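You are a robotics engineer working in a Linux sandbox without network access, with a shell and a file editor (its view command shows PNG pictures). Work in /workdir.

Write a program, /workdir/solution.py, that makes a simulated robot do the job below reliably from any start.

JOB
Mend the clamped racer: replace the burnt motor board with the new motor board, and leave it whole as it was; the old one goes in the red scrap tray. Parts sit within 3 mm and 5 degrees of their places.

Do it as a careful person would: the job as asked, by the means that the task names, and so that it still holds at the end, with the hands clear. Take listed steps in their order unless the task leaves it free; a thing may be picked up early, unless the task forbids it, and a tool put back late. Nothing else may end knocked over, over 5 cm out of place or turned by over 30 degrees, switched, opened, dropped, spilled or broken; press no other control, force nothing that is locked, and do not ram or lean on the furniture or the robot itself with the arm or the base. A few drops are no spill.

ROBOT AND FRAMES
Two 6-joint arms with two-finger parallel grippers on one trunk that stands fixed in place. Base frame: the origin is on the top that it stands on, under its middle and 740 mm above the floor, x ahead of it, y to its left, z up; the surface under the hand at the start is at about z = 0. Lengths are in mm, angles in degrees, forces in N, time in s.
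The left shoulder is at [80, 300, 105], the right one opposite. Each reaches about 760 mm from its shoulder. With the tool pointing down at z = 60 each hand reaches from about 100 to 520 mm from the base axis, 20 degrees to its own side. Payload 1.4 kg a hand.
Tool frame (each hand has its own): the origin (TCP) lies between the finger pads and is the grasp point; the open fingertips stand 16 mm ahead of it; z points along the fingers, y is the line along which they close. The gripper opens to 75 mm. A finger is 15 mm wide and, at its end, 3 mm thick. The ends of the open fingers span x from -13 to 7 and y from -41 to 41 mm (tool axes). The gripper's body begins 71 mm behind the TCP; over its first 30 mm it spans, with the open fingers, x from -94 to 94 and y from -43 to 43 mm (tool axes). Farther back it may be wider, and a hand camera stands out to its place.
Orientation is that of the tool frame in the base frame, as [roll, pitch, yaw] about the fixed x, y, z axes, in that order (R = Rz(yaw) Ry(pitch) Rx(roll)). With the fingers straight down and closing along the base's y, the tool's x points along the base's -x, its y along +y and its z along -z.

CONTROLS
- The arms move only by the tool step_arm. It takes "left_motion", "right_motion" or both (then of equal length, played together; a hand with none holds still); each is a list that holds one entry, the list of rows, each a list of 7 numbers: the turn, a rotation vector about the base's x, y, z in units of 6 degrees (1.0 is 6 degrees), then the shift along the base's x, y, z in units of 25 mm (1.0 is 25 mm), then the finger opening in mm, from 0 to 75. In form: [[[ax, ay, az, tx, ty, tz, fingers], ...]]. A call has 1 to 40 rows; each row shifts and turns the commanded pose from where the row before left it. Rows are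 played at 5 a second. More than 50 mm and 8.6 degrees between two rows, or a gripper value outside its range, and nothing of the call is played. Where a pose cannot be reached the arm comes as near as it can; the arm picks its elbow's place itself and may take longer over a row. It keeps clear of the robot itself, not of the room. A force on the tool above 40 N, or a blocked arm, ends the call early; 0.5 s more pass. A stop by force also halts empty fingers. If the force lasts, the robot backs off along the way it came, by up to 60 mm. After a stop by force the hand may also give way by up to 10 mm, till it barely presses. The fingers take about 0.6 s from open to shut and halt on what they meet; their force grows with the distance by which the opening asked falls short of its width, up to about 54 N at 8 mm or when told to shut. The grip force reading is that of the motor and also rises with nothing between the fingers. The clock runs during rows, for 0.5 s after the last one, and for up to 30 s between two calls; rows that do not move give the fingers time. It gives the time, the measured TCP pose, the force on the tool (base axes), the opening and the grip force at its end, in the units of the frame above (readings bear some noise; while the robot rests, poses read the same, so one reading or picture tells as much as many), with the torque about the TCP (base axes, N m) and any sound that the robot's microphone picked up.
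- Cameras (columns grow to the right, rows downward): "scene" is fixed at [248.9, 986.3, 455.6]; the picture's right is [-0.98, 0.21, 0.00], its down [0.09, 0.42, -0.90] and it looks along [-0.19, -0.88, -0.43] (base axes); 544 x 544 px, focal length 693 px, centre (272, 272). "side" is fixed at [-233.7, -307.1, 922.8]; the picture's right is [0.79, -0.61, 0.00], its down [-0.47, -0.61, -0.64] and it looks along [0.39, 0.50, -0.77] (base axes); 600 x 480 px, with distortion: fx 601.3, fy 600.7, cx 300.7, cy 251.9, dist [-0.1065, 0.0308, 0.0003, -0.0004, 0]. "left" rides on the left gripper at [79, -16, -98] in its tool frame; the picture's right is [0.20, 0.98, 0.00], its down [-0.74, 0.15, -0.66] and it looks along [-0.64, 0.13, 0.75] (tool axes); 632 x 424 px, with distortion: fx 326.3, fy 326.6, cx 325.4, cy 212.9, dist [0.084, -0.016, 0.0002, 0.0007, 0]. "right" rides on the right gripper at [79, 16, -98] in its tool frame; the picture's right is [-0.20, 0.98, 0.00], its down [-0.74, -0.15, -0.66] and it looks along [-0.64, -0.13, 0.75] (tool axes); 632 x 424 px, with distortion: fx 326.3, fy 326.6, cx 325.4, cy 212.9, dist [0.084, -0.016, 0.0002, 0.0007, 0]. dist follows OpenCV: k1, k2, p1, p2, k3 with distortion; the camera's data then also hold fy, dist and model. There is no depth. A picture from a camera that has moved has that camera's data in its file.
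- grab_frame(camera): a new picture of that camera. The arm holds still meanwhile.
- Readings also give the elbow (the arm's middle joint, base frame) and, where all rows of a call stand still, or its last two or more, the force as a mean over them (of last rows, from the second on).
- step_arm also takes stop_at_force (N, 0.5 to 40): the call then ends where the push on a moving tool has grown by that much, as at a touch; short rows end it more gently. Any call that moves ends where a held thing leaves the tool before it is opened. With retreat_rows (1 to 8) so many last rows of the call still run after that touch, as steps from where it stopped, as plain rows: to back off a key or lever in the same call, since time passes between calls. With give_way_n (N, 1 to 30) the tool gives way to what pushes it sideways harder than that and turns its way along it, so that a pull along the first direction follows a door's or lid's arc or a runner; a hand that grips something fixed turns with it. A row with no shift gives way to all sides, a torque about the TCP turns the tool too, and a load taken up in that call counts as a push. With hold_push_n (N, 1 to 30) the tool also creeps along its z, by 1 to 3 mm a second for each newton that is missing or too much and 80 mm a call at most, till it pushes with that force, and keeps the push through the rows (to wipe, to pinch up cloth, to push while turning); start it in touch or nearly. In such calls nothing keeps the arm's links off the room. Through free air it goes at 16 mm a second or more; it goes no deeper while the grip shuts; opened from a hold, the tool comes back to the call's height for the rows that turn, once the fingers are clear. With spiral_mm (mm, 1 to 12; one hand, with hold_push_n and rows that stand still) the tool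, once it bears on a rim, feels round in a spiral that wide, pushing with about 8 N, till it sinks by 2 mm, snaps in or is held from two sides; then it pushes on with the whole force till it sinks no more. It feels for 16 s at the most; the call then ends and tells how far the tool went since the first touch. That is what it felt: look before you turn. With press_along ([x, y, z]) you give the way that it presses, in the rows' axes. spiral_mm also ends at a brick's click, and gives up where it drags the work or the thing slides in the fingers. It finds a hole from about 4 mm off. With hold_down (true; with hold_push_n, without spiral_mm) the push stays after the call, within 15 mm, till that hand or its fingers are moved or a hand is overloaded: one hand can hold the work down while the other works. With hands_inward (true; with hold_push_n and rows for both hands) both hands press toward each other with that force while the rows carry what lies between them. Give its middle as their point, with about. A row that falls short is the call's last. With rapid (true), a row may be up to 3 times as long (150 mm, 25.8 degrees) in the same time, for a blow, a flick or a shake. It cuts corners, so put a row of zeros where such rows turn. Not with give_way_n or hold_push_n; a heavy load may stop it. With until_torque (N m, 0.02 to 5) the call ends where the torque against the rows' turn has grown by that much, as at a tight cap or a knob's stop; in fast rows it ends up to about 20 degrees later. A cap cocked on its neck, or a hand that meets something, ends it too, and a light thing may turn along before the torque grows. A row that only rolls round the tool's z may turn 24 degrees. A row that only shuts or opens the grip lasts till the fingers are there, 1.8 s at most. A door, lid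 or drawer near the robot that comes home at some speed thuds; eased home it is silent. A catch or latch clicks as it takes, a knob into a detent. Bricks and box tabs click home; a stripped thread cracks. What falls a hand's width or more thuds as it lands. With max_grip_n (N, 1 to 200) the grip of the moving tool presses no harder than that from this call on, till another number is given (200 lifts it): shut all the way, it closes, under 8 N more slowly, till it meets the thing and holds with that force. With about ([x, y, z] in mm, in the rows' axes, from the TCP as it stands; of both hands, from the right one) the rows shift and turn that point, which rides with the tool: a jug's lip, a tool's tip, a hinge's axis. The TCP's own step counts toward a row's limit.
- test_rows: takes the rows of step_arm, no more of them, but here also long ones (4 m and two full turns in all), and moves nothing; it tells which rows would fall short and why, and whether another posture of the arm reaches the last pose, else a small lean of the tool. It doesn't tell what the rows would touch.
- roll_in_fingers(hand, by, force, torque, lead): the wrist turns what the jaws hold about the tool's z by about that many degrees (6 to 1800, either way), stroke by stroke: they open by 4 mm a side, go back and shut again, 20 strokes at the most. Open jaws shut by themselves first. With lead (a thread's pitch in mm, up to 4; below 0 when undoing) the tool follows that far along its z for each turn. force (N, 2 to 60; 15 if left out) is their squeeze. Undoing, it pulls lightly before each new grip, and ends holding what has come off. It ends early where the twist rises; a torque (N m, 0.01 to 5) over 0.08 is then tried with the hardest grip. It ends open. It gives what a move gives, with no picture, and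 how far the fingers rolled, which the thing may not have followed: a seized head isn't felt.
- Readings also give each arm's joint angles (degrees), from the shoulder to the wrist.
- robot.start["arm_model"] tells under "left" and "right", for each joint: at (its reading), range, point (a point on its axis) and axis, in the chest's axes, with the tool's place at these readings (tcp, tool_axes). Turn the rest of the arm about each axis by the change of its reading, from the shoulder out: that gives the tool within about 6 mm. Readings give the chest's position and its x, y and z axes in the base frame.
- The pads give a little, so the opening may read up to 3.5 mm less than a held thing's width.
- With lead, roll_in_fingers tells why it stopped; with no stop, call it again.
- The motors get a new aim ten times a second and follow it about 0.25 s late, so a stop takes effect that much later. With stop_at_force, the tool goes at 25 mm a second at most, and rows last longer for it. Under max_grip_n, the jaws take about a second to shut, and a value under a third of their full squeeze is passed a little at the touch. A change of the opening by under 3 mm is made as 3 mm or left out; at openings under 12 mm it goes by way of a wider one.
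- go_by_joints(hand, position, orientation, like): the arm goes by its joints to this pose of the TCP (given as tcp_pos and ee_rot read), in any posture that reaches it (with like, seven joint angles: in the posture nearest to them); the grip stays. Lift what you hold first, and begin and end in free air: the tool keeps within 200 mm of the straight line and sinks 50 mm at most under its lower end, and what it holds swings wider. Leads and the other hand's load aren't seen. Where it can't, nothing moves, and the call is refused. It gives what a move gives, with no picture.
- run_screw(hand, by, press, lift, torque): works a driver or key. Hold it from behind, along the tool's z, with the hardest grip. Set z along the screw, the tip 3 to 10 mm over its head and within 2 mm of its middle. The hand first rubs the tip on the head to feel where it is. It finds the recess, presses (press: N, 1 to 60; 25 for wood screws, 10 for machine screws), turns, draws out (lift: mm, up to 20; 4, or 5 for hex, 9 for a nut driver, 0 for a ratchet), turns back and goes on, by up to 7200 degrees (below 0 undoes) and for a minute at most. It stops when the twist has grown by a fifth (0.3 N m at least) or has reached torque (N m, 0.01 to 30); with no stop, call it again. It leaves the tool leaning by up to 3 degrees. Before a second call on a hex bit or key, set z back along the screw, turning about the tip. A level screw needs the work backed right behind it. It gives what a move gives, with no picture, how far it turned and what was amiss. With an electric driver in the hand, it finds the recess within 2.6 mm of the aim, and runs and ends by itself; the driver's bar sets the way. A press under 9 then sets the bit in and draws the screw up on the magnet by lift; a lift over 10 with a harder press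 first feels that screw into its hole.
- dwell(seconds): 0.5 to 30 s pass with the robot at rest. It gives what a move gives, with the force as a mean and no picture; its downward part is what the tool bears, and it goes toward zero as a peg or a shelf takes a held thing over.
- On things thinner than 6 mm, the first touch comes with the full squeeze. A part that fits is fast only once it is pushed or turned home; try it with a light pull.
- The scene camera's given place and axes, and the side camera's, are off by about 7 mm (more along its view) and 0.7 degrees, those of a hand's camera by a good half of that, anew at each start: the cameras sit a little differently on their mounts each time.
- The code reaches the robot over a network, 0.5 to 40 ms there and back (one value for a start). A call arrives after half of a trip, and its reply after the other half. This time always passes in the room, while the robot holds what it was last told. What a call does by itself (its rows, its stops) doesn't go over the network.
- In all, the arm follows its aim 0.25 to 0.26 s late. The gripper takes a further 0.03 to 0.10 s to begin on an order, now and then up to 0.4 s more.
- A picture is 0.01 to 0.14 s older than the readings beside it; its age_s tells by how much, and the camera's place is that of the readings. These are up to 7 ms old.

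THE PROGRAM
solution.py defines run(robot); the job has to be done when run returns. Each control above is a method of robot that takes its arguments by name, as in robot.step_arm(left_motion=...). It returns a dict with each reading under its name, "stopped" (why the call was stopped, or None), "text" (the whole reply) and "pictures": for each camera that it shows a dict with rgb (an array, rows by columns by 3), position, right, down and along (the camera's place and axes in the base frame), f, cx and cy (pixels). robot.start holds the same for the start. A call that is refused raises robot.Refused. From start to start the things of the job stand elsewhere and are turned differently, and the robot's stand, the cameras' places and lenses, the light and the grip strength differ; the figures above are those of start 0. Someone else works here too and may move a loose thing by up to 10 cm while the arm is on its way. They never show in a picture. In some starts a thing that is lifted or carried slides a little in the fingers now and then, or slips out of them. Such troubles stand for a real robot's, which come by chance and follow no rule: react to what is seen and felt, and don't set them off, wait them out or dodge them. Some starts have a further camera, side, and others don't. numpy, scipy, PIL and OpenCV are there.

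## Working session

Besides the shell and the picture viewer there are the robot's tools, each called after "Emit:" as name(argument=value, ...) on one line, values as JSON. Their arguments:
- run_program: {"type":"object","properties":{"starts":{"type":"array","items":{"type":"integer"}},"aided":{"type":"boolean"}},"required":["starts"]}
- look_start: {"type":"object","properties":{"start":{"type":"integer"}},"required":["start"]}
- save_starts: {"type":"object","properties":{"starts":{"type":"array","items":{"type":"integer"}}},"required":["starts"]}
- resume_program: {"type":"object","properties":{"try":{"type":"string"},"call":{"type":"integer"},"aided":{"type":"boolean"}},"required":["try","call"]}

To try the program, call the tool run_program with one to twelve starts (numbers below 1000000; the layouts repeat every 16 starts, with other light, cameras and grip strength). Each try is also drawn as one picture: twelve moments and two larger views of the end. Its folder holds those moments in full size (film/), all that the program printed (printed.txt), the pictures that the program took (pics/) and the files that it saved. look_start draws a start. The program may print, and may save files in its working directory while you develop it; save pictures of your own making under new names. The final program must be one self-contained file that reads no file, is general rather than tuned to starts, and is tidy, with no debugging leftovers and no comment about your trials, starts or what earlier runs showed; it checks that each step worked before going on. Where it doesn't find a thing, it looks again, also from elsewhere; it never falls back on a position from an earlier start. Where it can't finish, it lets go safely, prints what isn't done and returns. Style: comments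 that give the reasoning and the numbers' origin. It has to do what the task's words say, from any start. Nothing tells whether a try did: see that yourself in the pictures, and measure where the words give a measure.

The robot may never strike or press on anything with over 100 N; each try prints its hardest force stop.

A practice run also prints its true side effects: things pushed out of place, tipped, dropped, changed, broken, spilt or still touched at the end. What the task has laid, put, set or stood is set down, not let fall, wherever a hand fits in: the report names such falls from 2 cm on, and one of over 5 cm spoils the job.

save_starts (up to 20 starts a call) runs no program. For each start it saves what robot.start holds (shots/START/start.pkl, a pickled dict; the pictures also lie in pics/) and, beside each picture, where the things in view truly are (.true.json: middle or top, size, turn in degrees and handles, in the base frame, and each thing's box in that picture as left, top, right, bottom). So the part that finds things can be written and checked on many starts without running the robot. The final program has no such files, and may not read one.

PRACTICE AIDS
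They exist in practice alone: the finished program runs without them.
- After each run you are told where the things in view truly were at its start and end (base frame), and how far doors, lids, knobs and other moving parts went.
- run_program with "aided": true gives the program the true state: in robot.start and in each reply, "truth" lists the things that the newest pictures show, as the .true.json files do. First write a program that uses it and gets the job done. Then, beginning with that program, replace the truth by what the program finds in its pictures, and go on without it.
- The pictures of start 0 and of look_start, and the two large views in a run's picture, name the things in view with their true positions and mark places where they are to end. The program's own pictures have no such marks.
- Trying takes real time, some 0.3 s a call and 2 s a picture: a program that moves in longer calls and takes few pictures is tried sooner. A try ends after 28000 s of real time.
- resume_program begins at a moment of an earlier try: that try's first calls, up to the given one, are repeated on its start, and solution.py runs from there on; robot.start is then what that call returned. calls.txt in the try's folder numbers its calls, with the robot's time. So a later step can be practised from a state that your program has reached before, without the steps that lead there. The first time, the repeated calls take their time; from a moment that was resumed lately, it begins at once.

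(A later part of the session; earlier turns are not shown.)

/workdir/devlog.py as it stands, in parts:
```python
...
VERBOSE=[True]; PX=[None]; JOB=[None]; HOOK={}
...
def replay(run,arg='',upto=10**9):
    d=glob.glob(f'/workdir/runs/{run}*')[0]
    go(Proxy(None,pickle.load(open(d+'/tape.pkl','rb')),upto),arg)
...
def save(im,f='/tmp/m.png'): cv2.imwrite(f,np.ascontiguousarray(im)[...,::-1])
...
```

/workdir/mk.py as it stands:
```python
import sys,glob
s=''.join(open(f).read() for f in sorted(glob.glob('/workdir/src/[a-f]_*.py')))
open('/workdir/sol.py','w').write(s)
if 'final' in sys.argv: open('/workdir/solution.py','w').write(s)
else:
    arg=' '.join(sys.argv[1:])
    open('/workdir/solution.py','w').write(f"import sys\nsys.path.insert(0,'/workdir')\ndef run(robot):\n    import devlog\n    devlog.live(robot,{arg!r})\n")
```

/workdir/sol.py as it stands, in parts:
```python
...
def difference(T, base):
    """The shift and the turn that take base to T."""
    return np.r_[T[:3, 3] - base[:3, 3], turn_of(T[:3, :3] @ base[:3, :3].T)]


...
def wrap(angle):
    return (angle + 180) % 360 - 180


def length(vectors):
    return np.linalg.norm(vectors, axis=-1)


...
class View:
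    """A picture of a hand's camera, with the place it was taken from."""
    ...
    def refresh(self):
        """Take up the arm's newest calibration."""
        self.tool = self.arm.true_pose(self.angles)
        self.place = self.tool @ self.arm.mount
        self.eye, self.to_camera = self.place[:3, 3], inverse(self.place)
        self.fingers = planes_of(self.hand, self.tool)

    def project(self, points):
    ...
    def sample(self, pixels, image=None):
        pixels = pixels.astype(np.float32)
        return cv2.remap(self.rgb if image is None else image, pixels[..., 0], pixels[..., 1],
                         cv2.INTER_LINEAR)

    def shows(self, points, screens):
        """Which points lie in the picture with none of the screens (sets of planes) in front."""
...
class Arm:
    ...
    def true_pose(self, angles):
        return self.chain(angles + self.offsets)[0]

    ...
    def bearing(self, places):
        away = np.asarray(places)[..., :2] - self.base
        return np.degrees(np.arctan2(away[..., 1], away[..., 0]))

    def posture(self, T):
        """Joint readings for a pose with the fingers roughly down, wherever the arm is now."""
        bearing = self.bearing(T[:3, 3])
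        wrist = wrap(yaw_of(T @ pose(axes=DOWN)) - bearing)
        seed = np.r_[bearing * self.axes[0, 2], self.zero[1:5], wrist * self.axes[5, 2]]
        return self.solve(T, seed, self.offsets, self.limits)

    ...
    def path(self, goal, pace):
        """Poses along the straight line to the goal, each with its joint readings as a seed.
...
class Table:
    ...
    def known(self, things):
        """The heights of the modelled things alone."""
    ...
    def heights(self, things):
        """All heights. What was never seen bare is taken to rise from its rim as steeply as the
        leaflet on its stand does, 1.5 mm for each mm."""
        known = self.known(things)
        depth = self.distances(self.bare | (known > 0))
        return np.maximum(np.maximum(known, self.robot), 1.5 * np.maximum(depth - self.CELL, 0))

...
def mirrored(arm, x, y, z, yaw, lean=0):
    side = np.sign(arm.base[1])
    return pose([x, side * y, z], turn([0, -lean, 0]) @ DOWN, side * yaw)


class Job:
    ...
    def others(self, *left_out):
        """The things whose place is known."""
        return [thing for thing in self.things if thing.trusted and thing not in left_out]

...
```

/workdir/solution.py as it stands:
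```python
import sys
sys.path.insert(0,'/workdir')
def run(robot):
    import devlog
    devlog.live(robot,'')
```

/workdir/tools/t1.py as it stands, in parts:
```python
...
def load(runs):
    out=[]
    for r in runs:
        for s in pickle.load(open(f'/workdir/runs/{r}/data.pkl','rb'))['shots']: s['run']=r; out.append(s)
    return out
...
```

```bash
cd /workdir; sed -n '/survey done/,$p' runs/012_start0/log.txt | cut -c1-190 | head -120
```

```text
survey done: offsets [-0.  -0.7  0.3 -0.8  0.8 -2.5] [-0. -0.  0.  0.  0.  0.] racer [208.7 164.    0. ] yaw 0.0 tilt 0.0
=== bring canopy on the table
 route left 0 [332. 316.   0.] yaw 0.1 tilt 0.0
- pick canopy
  #29 t61.8 l n7 d[17.6 14.5 14.9]  p[203.2 162.6 143.6] F[-1.  -0.3 -0.6] gap 71.8/0.1  
 racer#30 [207.2 164.    0.7] yaw 0.2 tilt 0.4 (0.98/353)
  #31 t63.3 l n4 d[  0.9  -1.1 -43.1]  p[205.9 161.1 104.1] F[ 0.8 -0.5  0.3] gap 71.8/0.0  
  #32 t64.0 l n1 d[-1.9  0.5 -3.4]  p[203.8 162.2 100.3] F[ 0.6 -1.3  1. ] gap 71.8/0.1  
 racer#33 [207.1 163.    0.1] yaw 0.2 tilt 0.5 (0.97/484)
  #34 t66.4 l n8 d[  0.2  -1.5 -32. ] {'stop_at_force': 8} p[204.  159.7  68.1] F[0.5 0.3 1. ] gap 71.8/0.1  
 lower -> -0.1
  #35 t68.1 l n3 d[0. 0. 0.]  p[203.7 159.8  67.7] F[0.4 1.1 1.8] gap 53.2/54.0  
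  #36 t70.2 l n8 d[ 0.2 -0.1 39.3] {'stop_at_force': 20} p[202.6 160.5 101.1] F[ 0.8  0.8 -0.4] gap 53.2/54.3  ['heard: pop']
 route left 0 [332. 316.   0.] yaw 0.2 tilt 0.0
- set_down
  #37 t71.2 l n1 d[ 0.  -0.   6.9]  p[202.5 160.8 107.9] F[-0.5  1.5 -0.7] gap 53.2/53.9  
  #38 t74.3 l n13 d[127.6 150.5 -14.4]  p[325.2 306.5 100.5] F[-3.1 -0.7 -0.1] gap 53.2/54.1  
  #39 t75.7 l n4 d[  4.6   4.8 -48.7]  p[335.5 312.6  57.2] F[0.3 0.4 2.6] gap 53.2/54.1  
  #40 t76.6 l n11 d[ -5.9  -1.3 -42.4] {'stop_at_force': 5} p[331.9 312.6  55.7] F[-2.6 -0.2 -0.3] gap 53.2/53.9 stopped in row 2 (left hand): the force on the tool changed by as much 
  #41 t77.9 l n11 d[ -2.3  -1.3 -40.9] {'stop_at_force': 5} p[330.8 312.4  55.1] F[-0.3  0.2  0. ] gap 53.2/54.2 stopped in row 4 (left hand): the force on the tool changed by as much 
 lower -> 28.3
 held#42 [ 0.   0.2 28.5] [ 0.2  1.7 -0.3]  [333.  317.4  27.9] yaw 0.6 tilt 2.2 (0.94/153)
  #43 t79.0 l n10 d[ -2.4  -1.5 -40.1] {'stop_at_force': 5} p[331.6 312.2  54.8] F[-0.4  0.8 -0.6] gap 53.2/53.8 stopped in row 2 (left hand): the force on the tool changed by as much 
 lower -> 27.5
something lies where the canopy was to go; trying again
  #44 t80.6 l n5 d[ 0.3  0.  49.1]  p[332.6 312.2  98.6] F[-0.4 -1.3 -1.5] gap 53.2/54.1  
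 route left 0 [316. 364.   0.] yaw 15.2 tilt 0.0
- set_down
  #45 t81.9 l n3 d[-18.9  46.2 -34.1]  p[314.1 360.2  67.8] F[1.6 0.8 0.4] gap 53.2/53.7  
  #46 t82.9 l n2 d[ -0.5  -1.8 -15.4]  p[315.1 358.9  56. ] F[ 0.5 -0.6  1.2] gap 53.2/53.8  
  #47 t85.4 l n11 d[ -1.7  -0.5 -40.7] {'stop_at_force': 5} p[313.1 358.   27.2] F[ 0.3  0.6 -0.6] gap 53.2/53.7 stopped in row 10 (left hand): the force on the tool changed by as muc 
 lower -> -0.1
- let_go
  #48 t86.7 l n3 d[0. 0. 0.]  p[311.8 357.9  27.5] F[-1.1 -0.1 -0.1] gap 72.2/0.1  
  #49 t88.7 l n7 d[ 0.5  0.1 74.1]  p[312.1 358.5  95.6] F[-0.3 -0.1 -1.5] gap 72.2/0.0  
- find canopy
 see#50 canopy [313.9 364.9  -0.5] yaw 15.3 tilt 0.7 (0.99/150 0.06/7)
=== bring flight controller on the table
 route left 0 [332. 204.   0.] yaw 0.1 tilt 0.0
- pick flight controller
  #51 t93.1 l n15 d[-107.9 -197.8   37.3]  p[204.9 161.6 137. ] F[-0.7  1.3 -1.6] gap 58.1/0.2  
 racer#52 [207.4 163.    0.6] yaw 0.1 tilt 0.2 (0.95/347)
  #53 t94.8 l n5 d[ -0.8  -1.3 -48.7]  p[205.3 158.2  92.2] F[ 0.7 -0.3  0.7] gap 58.1/0.1  
  #54 t95.5 l n1 d[-1.4  2.4 -3.6]  p[203.9 160.2  88.1] F[-0.4 -0.8  0.7] gap 58.1/0.3  
 racer#55 [207.8 163.1   0.4] yaw 0.3 tilt 0.4 (0.95/526)
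  #56 t97.0 l n4 d[  0.6   0.5 -14.8] {'stop_at_force': 8} p[204.4 161.2  73.3] F[-0.1 -0.3  1. ] gap 58.1/0.2  
 lower -> -0.2
  #57 t98.4 l n3 d[0. 0. 0.]  p[204.3 161.2  73.3] F[ 0.6 -0.2  1. ] gap 38.8/53.6  
  #58 t99.9 l n5 d[ 0.1 -0.1 24.6] {'stop_at_force': 20} p[203.5 161.6  91.9] F[-1.  -0.1 -0.6] gap 38.8/54.0  
  #59 t100.9 l n2 d[ 0.9 -0.5  6. ] {'stop_at_force': 20} p[204.5 161.1  98.1] F[-1.5 -0.1 -1.4] gap 38.8/54.3  
 route left 0 [332. 188.   0.] yaw 0.3 tilt 0.0
- set_down
  #60 t103.0 l n6 d[124.3  23.3 -15.5]  p[326.6 184.4  88.3] F[-3.2 -0.8  0.1] gap 38.8/53.7  
  #61 t104.3 l n4 d[  1.9   0.1 -45.5]  p[331.1 182.6  49.7] F[-1.2  0.2  2. ] gap 38.8/53.5  
  #62 t105.4 l n12 d[ -2.8   2.  -44. ] {'stop_at_force': 5} p[329.1 182.3  49.8] F[-0.6  0.4  1. ] gap 38.8/53.9 stopped in row 3 (left hand): the force on the tool changed by as much 
 lower -> 32.0
 held#63 [-0.1  0.1 19.1] [-0.1  0.2  0.1]  [332.5 185.8  31.6] yaw -0.2 tilt 1.0 (1.00/172)
  #64 t106.9 l n11 d[ -0.9   2.  -43.7] {'stop_at_force': 5} p[326.5 182.2  48.3] F[ 0.4  0.5 -1. ] gap 38.8/54.4 stopped in row 4 (left hand): the force on the tool changed by as much 
  #65 t108.1 l n11 d[  1.3   2.3 -42.3] {'stop_at_force': 5} p[326.2 182.2  46.3] F[-0.9  0.9 -0.5] gap 38.8/54.4 stopped in row 3 (left hand): the force on the tool changed by as much 
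  #66 t109.3 l n11 d[  1.6   2.3 -40.3] {'stop_at_force': 5} p[325.8 182.2  45.1] F[-1.5  0.7  0.3] gap 38.8/54.5 stopped in row 4 (left hand): the force on the tool changed by as much 
  #67 t110.6 l n10 d[  2.    2.3 -39.1] {'stop_at_force': 5} p[325.5 184.1  43.9] F[-0.3  0.  -0.5] gap 38.8/54.1 stopped in row 4 (left hand): the force on the tool changed by as much 
 lower -> 25.7
something lies where the flight controller was to go; trying again
  #68 t112.6 l n7 d[ 0.4 -0.1 60.2]  p[328.  183.3  99. ] F[-0.6  0.2 -2.2] gap 38.8/53.7  
 route left 0 [348. 236.   0.] yaw 0.3 tilt 0.0
- set_down
  #69 t114.3 l n4 d[ 16.6  48.6 -11.8]  p[345.8 229.3  91.2] F[ 1.3 -1.4  0.1] gap 38.8/54.2  
  #70 t115.7 l n4 d[ -1.5   2.6 -48.2]  p[344.3 231.8  54.7] F[-2.1  0.2  3.3] gap 38.8/53.3  
  #71 t116.4 l n1 d[  0.    0.1 -11.7]  p[343.3 231.7  38. ] F[-0.6 -0.3  1.4] gap 38.8/54.0  
  #72 t117.5 l n8 d[  0.8   0.3 -32.1] {'stop_at_force': 5} p[340.7 231.6  38.2] F[-0.6 -0.9  0. ] gap 38.8/53.8 stopped in row 3 (left hand): the force on the tool changed by as much 
 lower -> 20.1
 held#73 [-0.2  0.1 19.1] [0.  0.2 0.1]  [343.7 235.8  20.4] yaw 0.3 tilt 1.6 (1.00/172)
  #74 t118.8 l n9 d[  3.5   0.2 -32.5] {'stop_at_force': 5} p[343.1 232.6  36.6] F[1. 0. 1.] gap 38.8/53.7 stopped in row 4 (left hand): the force on the tool changed by as much 
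  #75 t120.0 l n8 d[  1.   -0.7 -30.7] {'stop_at_force': 5} p[341.8 232.7  35.5] F[ 1.3 -0.2  0.9] gap 38.8/53.4 stopped in row 3 (left hand): the force on the tool changed by as much 
  #76 t121.2 l n8 d[  2.3  -0.8 -29.6] {'stop_at_force': 5} p[340.9 233.1  34.4] F[ 0.1  0.1 -0.1] gap 38.8/53.7 stopped in row 3 (left hand): the force on the tool changed by as much 
  #77 t122.4 l n8 d[  3.2  -1.2 -28.5] {'stop_at_force': 5} p[341.  233.2  33.7] F[-0.4 -0.1 -0.6] gap 38.8/53.9 stopped in row 3 (left hand): the force on the tool changed by as much 
 lower -> 15.7
something lies where the flight controller was to go; trying again
  #78 t124.6 l n8 d[ 0.4 -0.1 70.3]  p[344.2 233.3  99. ] F[-0.1 -0.3 -1.7] gap 38.8/54.1  
 route left 0 [364. 284.   0.] yaw -14.7 tilt 0.0
- set_down
  #79 t126.5 l n5 d[ 16.1  46.3 -27.8]  p[361.9 279.7  80.2] F[-1.   0.   0.2] gap 38.8/53.7  
  #80 t127.7 l n3 d[ -1.8  -0.1 -37.6]  p[359.1 280.9  47.5] F[-1.1 -1.5  4.1] gap 38.8/54.0  
  #81 t128.6 l n11 d[  0.8  -1.3 -42. ] {'stop_at_force': 5} p[355.5 280.7  47.3] F[-0.9  0.3 -0.5] gap 38.8/53.6 stopped in row 2 (left hand): the force on the tool changed by as much 
 lower -> 29.7
 held#82 [-0.   0.  18.9] [0.2 0.4 0.2]  [359.3 285.1  29.6] yaw -14.6 tilt 0.5 (0.99/169)
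  #83 t130.1 l n11 d[  4.3  -1.1 -41.8] {'stop_at_force': 5} p[355.  280.7  46.7] F[-1.3  0.2 -0.2] gap 38.8/53.8 stopped in row 4 (left hand): the force on the tool changed by as much 
 lower -> 29.2
something lies where the flight controller was to go; trying again
  #84 t131.8 l n6 d[ 0.4 -0.  57. ]  p[359.1 280.5  99. ] F[-0.7 -0.5 -1. ] gap 38.8/53.9  
 route left 0 [396. 316.   0.] yaw -14.7 tilt 0.0
- set_down
  #85 t133.4 l n3 d[ 33.5  30.8 -34. ]  p[391.6 310.2  74.4] F[-3.8 -1.2  0.3] gap 38.8/53.9  
  #86 t134.5 l n3 d[  0.8   1.1 -32.4]  p[393.2 312.4  50.6] F[-5.1  0.1  3.7] gap 38.8/54.1  
  #87 t135.2 l n1 d[-0.8 -1.1 -8.6]  p[393.5 312.3  39.9] F[-2.7 -0.1  2.9] gap 38.8/53.8  
  #88 t136.3 l n9 d[ -1.3  -1.  -34.9] {'stop_at_force': 5} p[389.1 312.3  37.8] F[-2.  -0.2 -0.6] gap 38.8/53.8 stopped in row 3 (left hand): the force on the tool changed by as much 
  #89 t137.8 l n9 d[  3.1  -1.  -32.8] {'stop_at_force': 5} p[389.8 312.7  38.1] F[-0.4  0.  -0.1] gap 38.8/54.1 stopped in row 5 (left hand): the force on the tool changed by as much 
 lower -> 21.0
 held#90 [-0.   0.  18.9] [0.1 0.2 0.1]  [392.8 317.7  20.9] yaw -14.4 tilt 1.3 (0.98/170)
  #91 t139.1 l n9 d[  2.5  -1.6 -33. ] {'stop_at_force': 5} p[389.  312.7  35.6] F[-1.2  0.3 -0.4] gap 38.8/54.0 stopped in row 3 (left hand): the force on the tool changed by as much 
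  #92 t140.4 l n8 d[  3.2  -1.4 -30.6] {'stop_at_force': 5} p[388.3 312.7  34. ] F[-0.8  0.  -0.5] gap 38.8/53.7 stopped in row 4 (left hand): the force on the tool changed by as much 
  #93 t141.6 l n8 d[  3.9  -1.4 -29. ] {'stop_at_force': 5} p[389.6 312.9  32.7] F[ 1.5 -0.4  0.2] gap 38.8/53.7 stopped in row 3 (left hand): the force on the tool changed by as much 
  #94 t142.8 l n7 d[  2.6  -1.6 -27.7] {'stop_at_force': 5} p[388.5 312.8  32.7] F[-0.2  0.6 -0.2] gap 38.8/54.4 stopped in row 3 (left hand): the force on the tool changed by as much 
 lower -> 15.6
something lies where the flight controller was to go; trying again
  #95 t144.9 l n8 d[ 0.5  0.  70.5]  p[392.6 312.3  94.6] F[1.9 0.4 0.6] gap 38.8/54.0  
 route left 0 [316. 460.   0.] yaw 45.3 tilt 0.0
- set_down
  #96 t147.8 l n10 d[-76.2 142.3 -37.1]  p[317.6 454.   63.1] F[2.7 2.1 0.2] gap 38.8/54.1  
  #97 t148.8 l n2 d[ -1.3   0.6 -20.4]  p[316.7 455.3  48.1] F[ 0.2 -0.1 -0.1] gap 38.8/54.6  
  #98 t151.3 l n11 d[ -0.6  -0.9 -42.4] {'stop_at_force': 5} p[314.1 454.1  19.7] F[-0.7 -0.6 -0.4] gap 38.8/54.2 stopped in row 10 (left hand): the force on the tool changed by as muc 
  #99 t152.6 l n4 d[  2.    0.3 -14. ] {'stop_at_force': 5} p[313.3 453.4  20.1] F[-0.8 -0.7  0.2] gap 38.8/53.9 stopped in row 4 (left hand): the force on the tool changed by as much 
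 lower -> 2.3
- let_go
  #100 t154.0 l n3 d[0. 0. 0.]  p[313.4 453.2  20.1] F[ 0.1 -0.8  0.1] gap 57.8/0.0  
  #101 t155.5 l n5 d[ 0.3  0.2 57.1]  p[314.3 453.2  70.4] F[-0.3 -1.2 -1.3] gap 57.8/0.0  
- find flight controller
 see#102 flight controller [313.3 459.5   1.1] yaw 45.6 tilt 0.9 (0.97/162)
=== bring burnt motor board in the tray
 route left 0 [203.3 457.4   4. ] yaw 0.3 tilt 0.0
```

```bash
cd /workdir; cat > tools/map.py <<'E'
import sys; sys.path.insert(0,'/workdir')
import devlog,sol,numpy as np,cv2,io,contextlib
devlog.VERBOSE[0]=False
V=[]
devlog.HOOK['look']=lambda s,r:V.append(r)
out=[]
for run in sys.argv[1:]:
    V.clear()
    with contextlib.redirect_stdout(io.StringIO()): devlog.replay(run,'survey')
    j=devlog.JOB[0]; t=j.table
    H=t.heights(j.others())
    m=cv2.applyColorMap(np.uint8(np.clip(H*2.5,0,255)),cv2.COLORMAP_JET)[...,::-1].copy(); m[H==0]=(255,255,255)
    out.append(m.transpose(1,0,2)[::-1,::-1])
    print(run,{a.side:v.round(2).tolist() for a,v in t.tints.items()})
if len(out)==1:
    ims=[]
    for v in (V[1],V[4],V[9]):
        rgb=cv2.blur(v.rgb,(5,5))+4; tint=np.log(rgb[...,[0,2]]/rgb[...,[1]])-t.tints[v.arm]
        ims.append(np.vstack([v.rgb,np.clip(np.dstack([128+tint[...,0]*500,(sol.length(tint)<0.1)*255,128+tint[...,1]*500]),0,255)]))
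    im=cv2.resize(np.hstack(ims).astype(np.uint8),None,fx=0.5,fy=0.5,interpolation=cv2.INTER_AREA)
    pad=np.zeros((190,im.shape[1],3),np.uint8); pad[:,:330]=out[0]
    devlog.save(np.vstack([im,pad]))
else:
    while len(out)%3: out.append(out[0]*0)
    devlog.save(np.vstack([np.hstack(out[k:k+3]) for k in range(0,len(out),3)]))
E
python tools/map.py 012; sed -n '/bring burnt/,$p' runs/012_start0/log.txt | grep -v '^  #' | cut -c1-150 | head -40
```

```text
012 {'left': [0.07000000029802322, -0.18000000715255737], 'right': [0.11999999731779099, -0.2199999988079071]}
=== bring burnt motor board in the tray
 route left 0 [203.3 457.4   4. ] yaw 0.3 tilt 0.0
- pick burnt motor board
 racer#104 [208.1 162.7  -0.1] yaw 0.1 tilt 0.8 (0.90/343)
 racer#107 [208.6 162.4  -0.1] yaw 0.2 tilt 1.0 (0.85/421)
 lower -> -0.9
 route left 0 [ 60. 124.   0.] yaw -29.8 tilt 0.0
- set_down
 lower -> 2.7
- let_go
- find burnt motor board
 see#118 burnt motor board [ 60.1 126.3   2.4] yaw -29.3 tilt 1.7 (0.95/118 1.00/13)
 route left 0 [ 60. 124.   0.] yaw -29.7 tilt 0.0
- pick burnt motor board
 see#120 burnt motor board [ 60.3 125.9   2.4] yaw -29.3 tilt 2.2 (0.95/115 0.94/15)
 see#123 burnt motor board [ 60.  125.2   1.4] yaw -29.0 tilt 2.1 (0.90/128)
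 lower -> -0.3
 route left 0 [ 60. 124.   0.] yaw -29.6 tilt 0.0
- set_down
 lower -> 1.2
- let_go
- find burnt motor board
 see#132 burnt motor board [ 60.5 123.1   1.9] yaw -29.4 tilt 1.8 (0.95/116 0.94/16)
 route left 0 [ 60. 124.   0.] yaw -29.6 tilt 0.0
- pick burnt motor board
 see#134 burnt motor board [ 61.  123.    2.2] yaw -29.3 tilt 1.8 (0.96/116 0.91/19)
 see#137 burnt motor board [ 61.6 122.4   1.2] yaw -29.0 tilt 1.8 (0.91/130)
 lower -> 0.5
 route left 0 [ 60. 124.   0.] yaw -29.5 tilt 0.0
- set_down
 lower -> 0.6
- let_go
- find burnt motor board
 see#147 burnt motor board [ 58.9 126.2   1.8] yaw -29.9 tilt 1.7 (0.91/112 1.00/18)
 route left 0 [ 60. 124.   0.] yaw -29.4 tilt 0.0
- pick burnt motor board
 see#149 burnt motor board [ 59.1 126.4   1.8] yaw -29.9 tilt 1.5 (0.98/118 0.97/33)
 see#152 burnt motor board [ 59.9 125.7   1. ] yaw -29.7 tilt 1.6 (0.90/129)
 lower -> 0.3
 route left 0 [ 60. 124.   0.] yaw -29.4 tilt 0.0
```

View /tmp/m.png

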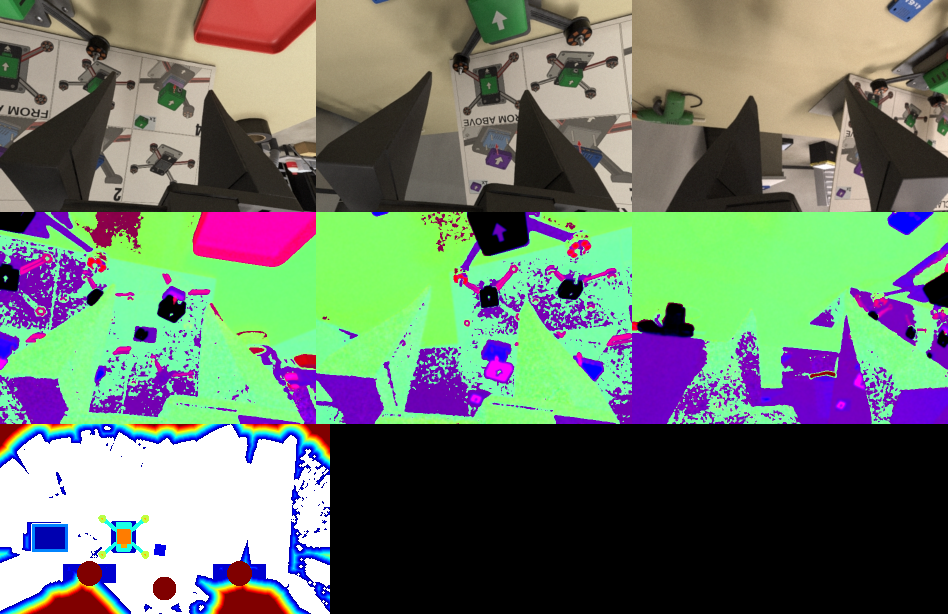

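```bash
cd /workdir; python mk.py survey
```

```text
(no output)
```

Emit:
run_program(starts=[17,18,19,20,21,22,25,26,27,28,29,30])

```text
start 17: the program ran to its end; ended at 60 s after 28 calls; force stops 0; side effects: none; picture: runs/013_start17/film.png
truly, at the start (base frame, mm): new motor board middle [197.0, -140.0, 5.0], turned 102.0 degrees; drone canopy middle [197.0, 60.0, 58.0], turned -90.0 degrees; red scrap tray top [200.0, 350.0, 4.0], turned -90.0 degrees; scrap tray middle [200.0, 350.0, 13.0], turned -90.0 degrees; glue gun middle [565.0, -460.0, 18.0], turned -86.0 degrees; leaflet middle [495.0, 112.0, 133.0], turned -81.0 degrees; duct tape middle [565.0, 580.0, 24.0], turned -94.0 degrees
truly, at the end (base frame, mm): new motor board middle [197.0, -140.0, 5.0], turned 102.0 degrees; drone canopy middle [197.0, 60.0, 58.0], turned -90.0 degrees; red scrap tray top [200.0, 350.0, 4.0], turned -90.0 degrees; leaflet middle [495.0, 112.0, 133.0], turned -81.0 degrees; scrap tray middle [200.0, 350.0, 13.0], turned -90.0 degrees; glue gun middle [565.0, -460.0, 18.0], turned -86.0 degrees

start 18: the program ran to its end; ended at 58 s after 28 calls; force stops 0; side effects: none; picture: runs/013_start18/film.png
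truly, at the start (base frame, mm): new motor board middle [101.0, -67.0, 5.0], turned -115.0 degrees; drone canopy middle [197.0, 160.0, 58.0], turned -90.0 degrees; red scrap tray top [200.0, 450.0, 4.0], turned -90.0 degrees; leaflet middle [541.0, 255.0, 133.0], turned -99.0 degrees; glue gun middle [565.0, -360.0, 18.0], turned -86.0 degrees; scrap tray middle [200.0, 450.0, 13.0], turned -90.0 degrees; duct tape middle [565.0, 680.0, 24.0], turned -94.0 degrees
truly, at the end (base frame, mm): new motor board middle [101.0, -67.0, 5.0], turned -115.0 degrees; drone canopy middle [197.0, 160.0, 58.0], turned -90.0 degrees; red scrap tray top [200.0, 450.0, 4.0], turned -90.0 degrees; scrap tray middle [200.0, 450.0, 13.0], turned -90.0 degrees; leaflet middle [541.0, 255.0, 133.0], turned -99.0 degrees; glue gun middle [565.0, -360.0, 18.0], turned -86.0 degrees

start 19: the program ran to its end; ended at 59 s after 28 calls; force stops 0; side effects: none; picture: runs/013_start19/film.png
truly, at the start (base frame, mm): new motor board middle [244.0, -164.0, 5.0], turned 82.0 degrees; drone canopy middle [197.0, 60.0, 58.0], turned -90.0 degrees; red scrap tray top [200.0, 350.0, 4.0], turned -90.0 degrees; leaflet middle [499.0, 157.0, 133.0], turned -109.0 degrees; scrap tray middle [200.0, 350.0, 13.0], turned -90.0 degrees; glue gun middle [565.0, -460.0, 18.0], turned -86.0 degrees; duct tape middle [565.0, 580.0, 24.0], turned -94.0 degrees
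truly, at the end (base frame, mm): new motor board middle [244.0, -164.0, 5.0], turned 82.0 degrees; drone canopy middle [197.0, 60.0, 58.0], turned -90.0 degrees; red scrap tray top [200.0, 350.0, 4.0], turned -90.0 degrees; scrap tray middle [200.0, 350.0, 13.0], turned -90.0 degrees; leaflet middle [499.0, 157.0, 133.0], turned -109.0 degrees; glue gun middle [565.0, -460.0, 18.0], turned -86.0 degrees

start 20: the program ran to its end; ended at 60 s after 28 calls; force stops 0; side effects: none; picture: runs/013_start20/film.png
truly, at the start (base frame, mm): new motor board middle [168.0, -59.0, 5.0], turned -96.0 degrees; drone canopy middle [197.0, 60.0, 58.0], turned -90.0 degrees; red scrap tray top [200.0, 350.0, 4.0], turned -90.0 degrees; leaflet middle [496.0, 31.0, 133.0], turned -86.0 degrees; scrap tray middle [200.0, 350.0, 13.0], turned -90.0 degrees; glue gun middle [565.0, -460.0, 18.0], turned -86.0 degrees; duct tape middle [565.0, 580.0, 24.0], turned -94.0 degrees
truly, at the end (base frame, mm): new motor board middle [168.0, -59.0, 5.0], turned -96.0 degrees; drone canopy middle [197.0, 60.0, 58.0], turned -90.0 degrees; red scrap tray top [200.0, 350.0, 4.0], turned -90.0 degrees; leaflet middle [496.0, 31.0, 133.0], turned -86.0 degrees; scrap tray middle [200.0, 350.0, 13.0], turned -90.0 degrees; glue gun middle [565.0, -460.0, 18.0], turned -86.0 degrees

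start 21: the program ran to its end; ended at 59 s after 28 calls; force stops 0; side effects: none; picture: runs/013_start21/film.png
truly, at the start (base frame, mm): new motor board middle [126.0, -192.0, 5.0], turned -30.0 degrees; drone canopy middle [247.0, 60.0, 58.0], turned -90.0 degrees; red scrap tray top [250.0, 350.0, 4.0], turned -90.0 degrees; scrap tray middle [250.0, 350.0, 13.0], turned -90.0 degrees; leaflet middle [505.0, 179.0, 133.0], turned -86.0 degrees; glue gun middle [615.0, -460.0, 18.0], turned -86.0 degrees; duct tape middle [615.0, 580.0, 24.0], turned -94.0 degrees
truly, at the end (base frame, mm): new motor board middle [126.0, -192.0, 5.0], turned -30.0 degrees; drone canopy middle [247.0, 60.0, 58.0], turned -90.0 degrees; red scrap tray top [250.0, 350.0, 4.0], turned -90.0 degrees; leaflet middle [505.0, 179.0, 133.0], turned -86.0 degrees; scrap tray middle [250.0, 350.0, 13.0], turned -90.0 degrees; glue gun middle [615.0, -460.0, 18.0], turned -86.0 degrees

start 22: the program ran to its end; ended at 151 s after 72 calls; force stops 0; side effects: none; picture: runs/013_start22/film.png
truly, at the start (base frame, mm): new motor board middle [67.0, -147.0, 5.0], turned 74.0 degrees; drone canopy middle [197.0, 60.0, 58.0], turned -90.0 degrees; red scrap tray top [200.0, 350.0, 4.0], turned -90.0 degrees; scrap tray middle [200.0, 350.0, 13.0], turned -90.0 degrees; glue gun middle [565.0, -460.0, 18.0], turned -86.0 degrees; leaflet middle [450.0, -11.0, 133.0], turned -92.0 degrees; duct tape middle [565.0, 580.0, 24.0], turned -94.0 degrees
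truly, at the end (base frame, mm): new motor board middle [67.0, -147.0, 5.0], turned 74.0 degrees; drone canopy middle [197.0, 60.0, 58.0], turned -90.0 degrees; red scrap tray top [200.0, 350.0, 4.0], turned -90.0 degrees; scrap tray middle [200.0, 350.0, 13.0], turned -90.0 degrees; leaflet middle [450.0, -11.0, 133.0], turned -92.0 degrees; duct tape middle [565.0, 580.0, 24.0], turned -94.0 degrees
Traceback (most recent call last):

start 25: the program ran to its end; ended at 59 s after 28 calls; force stops 0; side effects: none; picture: runs/013_start25/film.png
truly, at the start (base frame, mm): new motor board middle [174.0, -63.0, 5.0], turned 50.0 degrees; drone canopy middle [197.0, 60.0, 58.0], turned -90.0 degrees; red scrap tray top [200.0, 350.0, 4.0], turned -90.0 degrees; scrap tray middle [200.0, 350.0, 13.0], turned -90.0 degrees; glue gun middle [565.0, -460.0, 18.0], turned -86.0 degrees; leaflet middle [492.0, 44.0, 133.0], turned -97.0 degrees; duct tape middle [565.0, 580.0, 24.0], turned -94.0 degrees
truly, at the end (base frame, mm): new motor board middle [174.0, -63.0, 5.0], turned 50.0 degrees; drone canopy middle [197.0, 60.0, 58.0], turned -90.0 degrees; red scrap tray top [200.0, 350.0, 4.0], turned -90.0 degrees; leaflet middle [492.0, 44.0, 133.0], turned -97.0 degrees; scrap tray middle [200.0, 350.0, 13.0], turned -90.0 degrees; glue gun middle [565.0, -460.0, 18.0], turned -86.0 degrees

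start 26: the program ran to its end; ended at 59 s after 28 calls; force stops 0; side effects: none; picture: runs/013_start26/film.png
truly, at the start (base frame, mm): new motor board middle [140.0, -126.0, 5.0], turned -166.0 degrees; drone canopy middle [247.0, 160.0, 58.0], turned -90.0 degrees; red scrap tray top [250.0, 450.0, 4.0], turned -90.0 degrees; leaflet middle [519.0, 266.0, 133.0], turned -107.0 degrees; scrap tray middle [250.0, 450.0, 13.0], turned -90.0 degrees; glue gun middle [615.0, -360.0, 18.0], turned -86.0 degrees
truly, at the end (base frame, mm): new motor board middle [140.0, -126.0, 5.0], turned -166.0 degrees; drone canopy middle [247.0, 160.0, 58.0], turned -90.0 degrees; red scrap tray top [250.0, 450.0, 4.0], turned -90.0 degrees; leaflet middle [519.0, 266.0, 133.0], turned -107.0 degrees; scrap tray middle [250.0, 450.0, 13.0], turned -90.0 degrees; glue gun middle [615.0, -360.0, 18.0], turned -86.0 degrees

start 27: the program ran to its end; ended at 60 s after 28 calls; force stops 0; side effects: none; picture: runs/013_start27/film.png
truly, at the start (base frame, mm): new motor board middle [237.0, -88.0, 5.0], turned -28.0 degrees; drone canopy middle [197.0, 60.0, 58.0], turned -90.0 degrees; red scrap tray top [200.0, 350.0, 4.0], turned -90.0 degrees; scrap tray middle [200.0, 350.0, 13.0], turned -90.0 degrees; leaflet middle [524.0, -74.0, 133.0], turned -83.0 degrees; glue gun middle [565.0, -460.0, 18.0], turned -86.0 degrees; duct tape middle [565.0, 580.0, 24.0], turned -94.0 degrees
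truly, at the end (base frame, mm): new motor board middle [237.0, -88.0, 5.0], turned -28.0 degrees; drone canopy middle [197.0, 60.0, 58.0], turned -90.0 degrees; red scrap tray top [200.0, 350.0, 4.0], turned -90.0 degrees; scrap tray middle [200.0, 350.0, 13.0], turned -90.0 degrees; leaflet middle [524.0, -74.0, 133.0], turned -83.0 degrees; glue gun middle [565.0, -460.0, 18.0], turned -86.0 degrees

start 28: the program ran to its end; ended at 59 s after 28 calls; force stops 0; side effects: none; picture: runs/013_start28/film.png
truly, at the start (base frame, mm): new motor board middle [234.0, -234.0, 5.0], turned 115.0 degrees; drone canopy middle [247.0, 60.0, 58.0], turned -90.0 degrees; red scrap tray top [250.0, 350.0, 4.0], turned -90.0 degrees; scrap tray middle [250.0, 350.0, 13.0], turned -90.0 degrees; leaflet middle [458.0, 20.0, 133.0], turned -102.0 degrees; glue gun middle [615.0, -460.0, 18.0], turned -86.0 degrees; duct tape middle [615.0, 580.0, 24.0], turned -94.0 degrees
truly, at the end (base frame, mm): new motor board middle [234.0, -234.0, 5.0], turned 115.0 degrees; drone canopy middle [247.0, 60.0, 58.0], turned -90.0 degrees; red scrap tray top [250.0, 350.0, 4.0], turned -90.0 degrees; leaflet middle [458.0, 20.0, 133.0], turned -102.0 degrees; scrap tray middle [250.0, 350.0, 13.0], turned -90.0 degrees; glue gun middle [615.0, -460.0, 18.0], turned -86.0 degrees

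start 29: the program ran to its end; ended at 59 s after 28 calls; force stops 0; side effects: none; picture: runs/013_start29/film.png
truly, at the start (base frame, mm): new motor board middle [348.0, -209.0, 5.0], turned -127.0 degrees; drone canopy middle [247.0, 60.0, 58.0], turned -90.0 degrees; red scrap tray top [250.0, 350.0, 4.0], turned -90.0 degrees; scrap tray middle [250.0, 350.0, 13.0], turned -90.0 degrees; leaflet middle [542.0, 80.0, 133.0], turned -78.0 degrees; glue gun middle [615.0, -460.0, 18.0], turned -86.0 degrees; duct tape middle [615.0, 580.0, 24.0], turned -94.0 degrees
truly, at the end (base frame, mm): new motor board middle [348.0, -209.0, 5.0], turned -127.0 degrees; drone canopy middle [247.0, 60.0, 58.0], turned -90.0 degrees; red scrap tray top [250.0, 350.0, 4.0], turned -90.0 degrees; leaflet middle [542.0, 80.0, 133.0], turned -78.0 degrees; scrap tray middle [250.0, 350.0, 13.0], turned -90.0 degrees

start 30: the program ran to its end; ended at 59 s after 28 calls; force stops 0; side effects: none; picture: runs/013_start30/film.png
truly, at the start (base frame, mm): new motor board middle [92.0, -108.0, 5.0], turned -104.0 degrees; drone canopy middle [247.0, 160.0, 58.0], turned -90.0 degrees; red scrap tray top [250.0, 450.0, 4.0], turned -90.0 degrees; leaflet middle [535.0, 274.0, 133.0], turned -93.0 degrees; scrap tray middle [250.0, 450.0, 13.0], turned -90.0 degrees; glue gun middle [615.0, -360.0, 18.0], turned -86.0 degrees
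truly, at the end (base frame, mm): new motor board middle [92.0, -108.0, 5.0], turned -104.0 degrees; drone canopy middle [247.0, 160.0, 58.0], turned -90.0 degrees; red scrap tray top [250.0, 450.0, 4.0], turned -90.0 degrees; leaflet middle [535.0, 274.0, 133.0], turned -93.0 degrees; scrap tray middle [250.0, 450.0, 13.0], turned -90.0 degrees; glue gun middle [615.0, -360.0, 18.0], turned -86.0 degrees
```

```bash
cd /workdir; for d in runs/013*; do echo $d; grep -E '^(mount|survey done| see)' $d/log.txt | sed 's/([^)]*)//' | cut -c1-130 | grep -v NO | grep -v mount; done; grep -A30 'discover scrap' runs/013_start22/log.txt | grep -v '^  #' | cut -c1-160 | head -12; tail -3 runs/013_start22/log.txt
```

```text
runs/013_start17
 see#2 scrap tray [190.4 358.1  -1.9] yaw 2.1 tilt 0.9 
 see#19 new motor board [ 195.4 -141.3   -2.1] yaw -167.7 tilt 1.3 
survey done: offsets [-0.5  0.7 -0.1  2.2  1.1  1.3] [ 0.8 -1.3  1.6 -0.   0.8 -0.5] racer [201.1  60.6   0. ] yaw 0.9 tilt 0.0
runs/013_start18
 see#4 scrap tray [183.  449.5   1.2] yaw -0.3 tilt 0.5 
 see#19 new motor board [106.5 -65.3  -0. ] yaw -28.6 tilt 0.3 
survey done: offsets [ 0.  -0.2  1.   3.  -0.4 -1.2] [ 0.  -0.3 -0.2 -0.4  1.5 -0.4] racer [189.5 158.6   0. ] yaw -0.2 tilt 0.0
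runs/013_start19
 see#2 scrap tray [190.4 356.   -1. ] yaw 0.9 tilt 0.3 
 see#21 new motor board [ 240.1 -162.5   -1.6] yaw 171.8 tilt 1.4 
survey done: offsets [-0.8  0.4 -0.   1.9  0.3 -0.5] [ 2.4 -1.5  1.9 -0.1  1.9 -3. ] racer [199.9  60.5   0. ] yaw 0.2 tilt 0.0
runs/013_start20
 see#2 scrap tray [208.  357.4  -0.6] yaw 1.0 tilt 1.3 
 see#10 new motor board [185.  -60.6   0.9] yaw -5.7 tilt 0.5 
survey done: offsets [-0.8  1.3 -1.3 -1.1  0.1 -0.1] [-1.4 -0.7 -0.4 -3.3 -1.2  2.6] racer [219.3  59.8   0. ] yaw 0.7 tilt 0.0
runs/013_start21
 see#2 scrap tray [236.3 358.1  -0.4] yaw 1.2 tilt 0.5 
 see#17 new motor board [ 124.  -196.3   -2.3] yaw 60.7 tilt 0.3 
survey done: offsets [-1.3  0.6 -0.2  3.2  1.4  2.7] [ 1.3  0.7 -0.1 -0.1  1.1 -1.6] racer [249.6  63.5   0. ] yaw 1.3 tilt 0.0
runs/013_start22
 see#2 scrap tray [199.1 356.3  -0.9] yaw -0.1 tilt 1.5 
runs/013_start25
 see#2 scrap tray [202.3 357.   -0.9] yaw -0.3 tilt 1.3 
 see#10 new motor board [177.  -64.5   0.9] yaw 140.1 tilt 0.7 
survey done: offsets [ 0.3  1.  -0.5 -0.   0.5 -1.7] [-1.7  0.5  0.5  1.2  0.8  0.3] racer [207.6  59.5   0. ] yaw -0.5 tilt 0.0
runs/013_start26
 see#2 scrap tray [256.  450.2   2. ] yaw 0.1 tilt 0.6 
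 see#19 new motor board [ 139.5 -124.6   -0.4] yaw -74.7 tilt 0.2 
survey done: offsets [ 0.  -0.7  0.3 -2.2 -0.4 -0.2] [0.  0.5 0.1 1.1 0.7 0.2] racer [261.8 159.1   0. ] yaw -0.1 tilt 0.0
runs/013_start27
 see#2 scrap tray [204.2 352.2  -0.5] yaw 0.2 tilt 0.9 
 see#28 new motor board [241.7 -92.1   0.7] yaw 61.8 tilt 0.3 
survey done: offsets [ 0.1  0.5 -0.5 -1.2  0.3  2.5] [ 0.2  0.1  0.  -0.2  2.3 -0.8] racer [210.9  55.7   0. ] yaw -0.1 tilt 0.0
runs/013_start28
 see#2 scrap tray [254.2 358.2   1.1] yaw 0.3 tilt 0.4 
 see#15 new motor board [ 238.4 -229.     0.5] yaw -153.6 tilt 0.2 
survey done: offsets [ 0.   0.1 -0.5 -0.6  2.2 -0.3] [ 0.   0.3  1.4 -0.3 -1.   0.3] racer [260.5  63.6   0. ] yaw 0.4 tilt 0.0
runs/013_start29
 see#2 scrap tray [266.2 350.6   0.5] yaw -1.7 tilt 0.3 
 see#21 new motor board [ 356.8 -214.8   -1.6] yaw -38.7 tilt 0.5 
survey done: offsets [ 1.2  0.2 -0.7 -3.6  1.1  0.1] [-1.2  0.3 -0.2 -0.5  0.6 -0.7] racer [267.5  56.2   0. ] yaw -1.3 tilt 0.0
runs/013_start30
 see#2 scrap tray [247.  453.    0.9] yaw 0.7 tilt 0.7 
 see#19 new motor board [  93.7 -108.2   -1.4] yaw -14.3 tilt 0.5 
survey done: offsets [-0.4 -0.4  0.5 -0.5 -0.7  0.1] [ 0.   0.6 -0.3  0.8  2.2  0.2] racer [255.  159.6   0. ] yaw 0.2 tilt 0.0
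discover scrap tray True ()
discover new motor board False (0.26/38 0.58/73)
- find new motor board
 see#29 new motor board NO ()
 see#31 new motor board NO ()
 see#33 new motor board NO ()
 see#35 new motor board NO ()
 see#37 new motor board NO ()
 see#39 new motor board NO ()
 see#42 new motor board NO ()
 see#44 new motor board NO ()
 see#46 new motor board NO (0.35/47)
    raise GiveUp(f'the {thing.name} is nowhere to be seen')
sol.GiveUp: the new motor board is nowhere to be seen
calls 72 pics 34 cpu 12.6 offsets [ 0.3  0.3  0.1 -0.2  0.9  0.9] [ 0.5 -1.8  1.4 -0.3  0.3  1.5]
```

```bash
cd /workdir; cat > tools/cover.py <<'E'
import sys; sys.path.insert(0,'/workdir')
import pickle,sol,numpy as np,cv2,devlog
class R: start=pickle.load(open('shots/0/start.pkl','rb'))
j=sol.Job(R)
def cover(L):
    best=np.zeros(j.table.bare.shape)
    for a in j.arms:
        for x,y,z,yaw,lean in L:
            T=sol.mirrored(a,x,y,z,yaw,lean); a.angles=a.posture(T)
            if a.side=='left': print((x,y,z,yaw,lean),a.angles,sol.difference(T,a.tool).round(0))
            v=sol.View(a,R.start['pictures'][a.side])
            P=np.dstack([j.table.places,np.full(best.shape,10.)]); ok=v.shows(P,v.fingers)
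            ok=cv2.erode(np.uint8(ok),cv2.getStructuringElement(cv2.MORPH_ELLIPSE,(13,13)))
            d=sol.length(P-v.eye); best=np.maximum(best,ok*(42*326/d*(v.eye[2]-10)/d))
    m=cv2.applyColorMap(np.uint8(np.clip(best*4,0,255)),cv2.COLORMAP_JET)[...,::-1].copy(); m[best==0]=0; m[j.table.robot>100]=255
    m[np.all(np.abs((j.table.places+2)%100)<4,-1)]=255
    return cv2.resize(m.transpose(1,0,2)[::-1,::-1],None,fx=1.5,fy=1.5,interpolation=cv2.INTER_NEAREST)
A=[(215,350,150,75,20),(220,330,170,10,20),(215,330,150,-75,15),(170,210,170,-120,15),(200,180,180,-75,20),(190,150,180,-20,20)]
B=[(225,420,150,110,12),(250,400,160,45,20),(250,270,160,-30,20),(250,230,150,-105,15),(140,130,170,-110,15),(230,80,160,-55,20)]
devlog.save(np.hstack([cover(A),cover(A+B)]))
E
python tools/cover.py | tail -12
```

```text
(215, 350, 150, 75, 20) [-13.  -27.9 118.9  79.3 107.6  60.5] [ 0. -0. -0.  0.  0.  0.]
(220, 330, 170, 10, 20) [-10.7 -31.3 116.5  74.8  89.8  -0.7] [-0. -0.  0.  0.  0.  0.]
(215, 330, 150, -75, 15) [-10.7 -25.9 117.5  86.   75.5 -85. ] [-0.  0.  0. -1.  1. -0.]
(170, 210, 170, -120, 15) [ 43.  -34.3 117.3  86.   78.7 -74.1] [-0.  0.  0.  3.  7. -3.]
(200, 180, 180, -75, 20) [ 37.6 -24.4 110.4  77.8  78.  -35.7] [0. 0. 0. 0. 0. 0.]
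(190, 150, 180, -20, 20) [ 51.4 -21.9 109.1  75.6 100.3  29.9] [-0. -0.  0.  0.  0.  0.]
(225, 420, 150, 110, 12) [-38.3 -15.  110.6  80.5 101.4  71.3] [0. 0. 0. 0. 0. 0.]
(250, 400, 160, 45, 20) [-26.4 -20.3 113.   68.3  96.3  17.5] [-0. -0.  0.  0.  0.  0.]
(250, 270, 160, -30, 20) [  7.2 -24.9 115.6  70.8  82.4 -21.6] [0. 0. 0. 0. 0. 0.]
(250, 230, 150, -105, 15) [ 20.  -15.1 110.7  83.1  75.1 -84.8] [ 0. -0.  0.  0.  0.  0.]
(140, 130, 170, -110, 15) [ 64.7 -20.1 109.7  79.7  79.4 -44.4] [-0.  0.  0.  0.  0.  0.]
(230, 80, 160, -55, 20) [ 52.1  -7.1 103.2  64.   89.   -2.7] [ 0. -0.  0.  0.  0.  0.]
```

View /tmp/m.png

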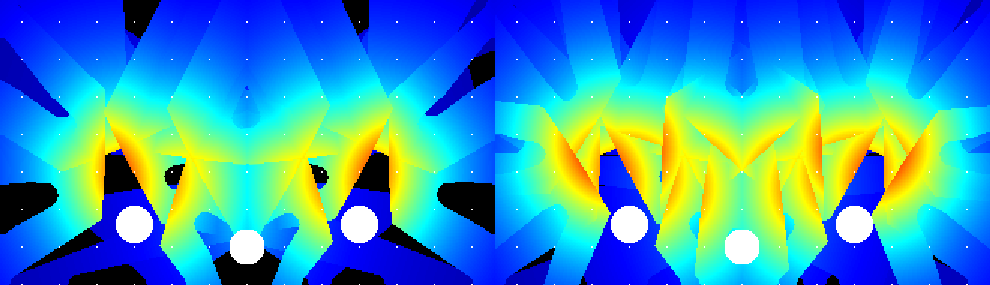

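```bash
cd /workdir; cat > tools/cover2.py <<'E'
import sys; sys.path.insert(0,'/workdir')
import pickle,sol,numpy as np,cv2,devlog,itertools
class R: start=pickle.load(open('shots/0/start.pkl','rb'))
j=sol.Job(R); a=j.arms[0]
X,Y=np.meshgrid(np.arange(-30,480,10.),np.arange(-600,601,10.)); pl=np.dstack([X,Y])
r=np.minimum(sol.length(pl-[60,300]),sol.length(pl-[60,-300]))
roi=(X>30)&(X<400)&(np.abs(Y)<500)&(r>115)&(r<400)&(sol.length(pl)>85)
wt=roi*np.where(np.abs(Y)<300,1,0.4)
v=sol.View(a,R.start['pictures']['left']); C={}
for x,y,z,yaw,lean in itertools.product((150,175,200,225),(130,170,210,250,290,330,370,410),(140,160,180),range(-135,136,15),(0,10,20)):
    T=sol.mirrored(a,x,y,z,yaw,lean)
    if sol.length(np.array([x,y])-a.base)<140 or abs(sol.wrap(yaw-a.bearing([x,y])))>100: continue
    q=a.posture(T)
    if q[3]>84 or sol.length(sol.difference(T,a.true_pose(q)))>0.5: continue
    v.angles=q; v.refresh()
    if sol.length(v.eye[:2]-a.base)<70: continue
    P=np.dstack([pl,X*0+10]); ok=cv2.erode(np.uint8(v.shows(P,v.fingers)),np.ones((5,5),np.uint8))
    d=sol.length(P-v.eye); m=ok*(42*326/d*(v.eye[2]-10)/d); C[(x,y,z,yaw,lean)]=np.maximum(m,m[::-1])[roi]
K=list(C); M=np.array([C[k] for k in K],np.float32); w=wt[roi]; print(len(K))
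def cost(b): return (np.maximum(30-b,0)**2*w).sum(-1)/w.sum()
def opt(n,base,seed):
    rng=np.random.default_rng(seed); S=list(rng.integers(len(K),size=n))
    for it in range(5):
        for i in range(n):
            o=np.max([base]+[M[s] for k,s in enumerate(S) if k!=i],0); S[i]=int(np.argmin(cost(np.maximum(M,o))))
    b=np.max([base]+[M[s] for s in S],0); return cost(b),S,b
for n in (5,6):
    c,S,b=min((opt(n,M[0]*0,s) for s in range(8)),key=lambda t:t[0]); print(n,c,(b<15).mean(),(b<22).mean(),sorted(K[s] for s in S))
keep=np.array([all(sol.length(np.subtract(k[:2],K[s][:2]))>50 or abs(k[3]-K[s][3])>30 for s in S) for k in K]); M[~keep]=0
c,S2,b2=min((opt(6,M[0]*0,s) for s in range(6)),key=lambda t:t[0]); print(c,(b2<15).mean(),sorted(K[s] for s in S2))
E
python tools/cover2.py
cat > tools/tint.py <<'E'
import sys; sys.path.insert(0,'/workdir')
import devlog,sol,numpy as np,cv2,io,contextlib,glob,pickle,json
devlog.VERBOSE[0]=False
V=[]
devlog.HOOK['look']=lambda s,r:V.append(r)
data={}
for d in sorted(glob.glob('runs/013*')+glob.glob('runs/011*')):
    V.clear()
    with contextlib.redirect_stdout(io.StringIO()): devlog.replay(d[5:],'survey')
    j=devlog.JOB[0]; t=j.table; out=[]
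    for v in V[:13]:
        v.refresh(); P=np.dstack([t.places,np.zeros(t.bare.shape)])
        out.append((v.arm.side,v.sample(v.project(P),cv2.blur(v.rgb,(5,5))),np.where(v.shows(P,v.fingers),sol.length(P-v.eye),np.inf)))
    data[int(d.split('start')[1])]=(out,t.known(j.others()))
pickle.dump(data,open('/tmp/tint.pkl','wb'))
E
python tools/tint.py
```

```text
1375
5 6.167306485573306 0.0013698630136986301 0.02671232876712329 [(150, 130, 180, -105, 10), (200, 170, 160, 30, 10), (200, 250, 140, -90, 20), (225, 330, 160, 75, 20), (225, 370, 140, -45, 0)]
6 1.4223327238137844 0.0 0.010273972602739725 [(200, 130, 160, -120, 0), (200, 330, 140, -30, 0), (200, 370, 160, 75, 10), (225, 130, 160, -90, 0), (225, 210, 160, 45, 10), (225, 250, 140, -75, 0)]
6.375205811237572 0.004794520547945206 [(150, 130, 140, 0, 10), (150, 170, 140, -105, 0), (150, 170, 160, -105, 20), (200, 290, 140, 60, 10), (225, 130, 180, 0, 10), (225, 330, 140, 30, 0)]
```

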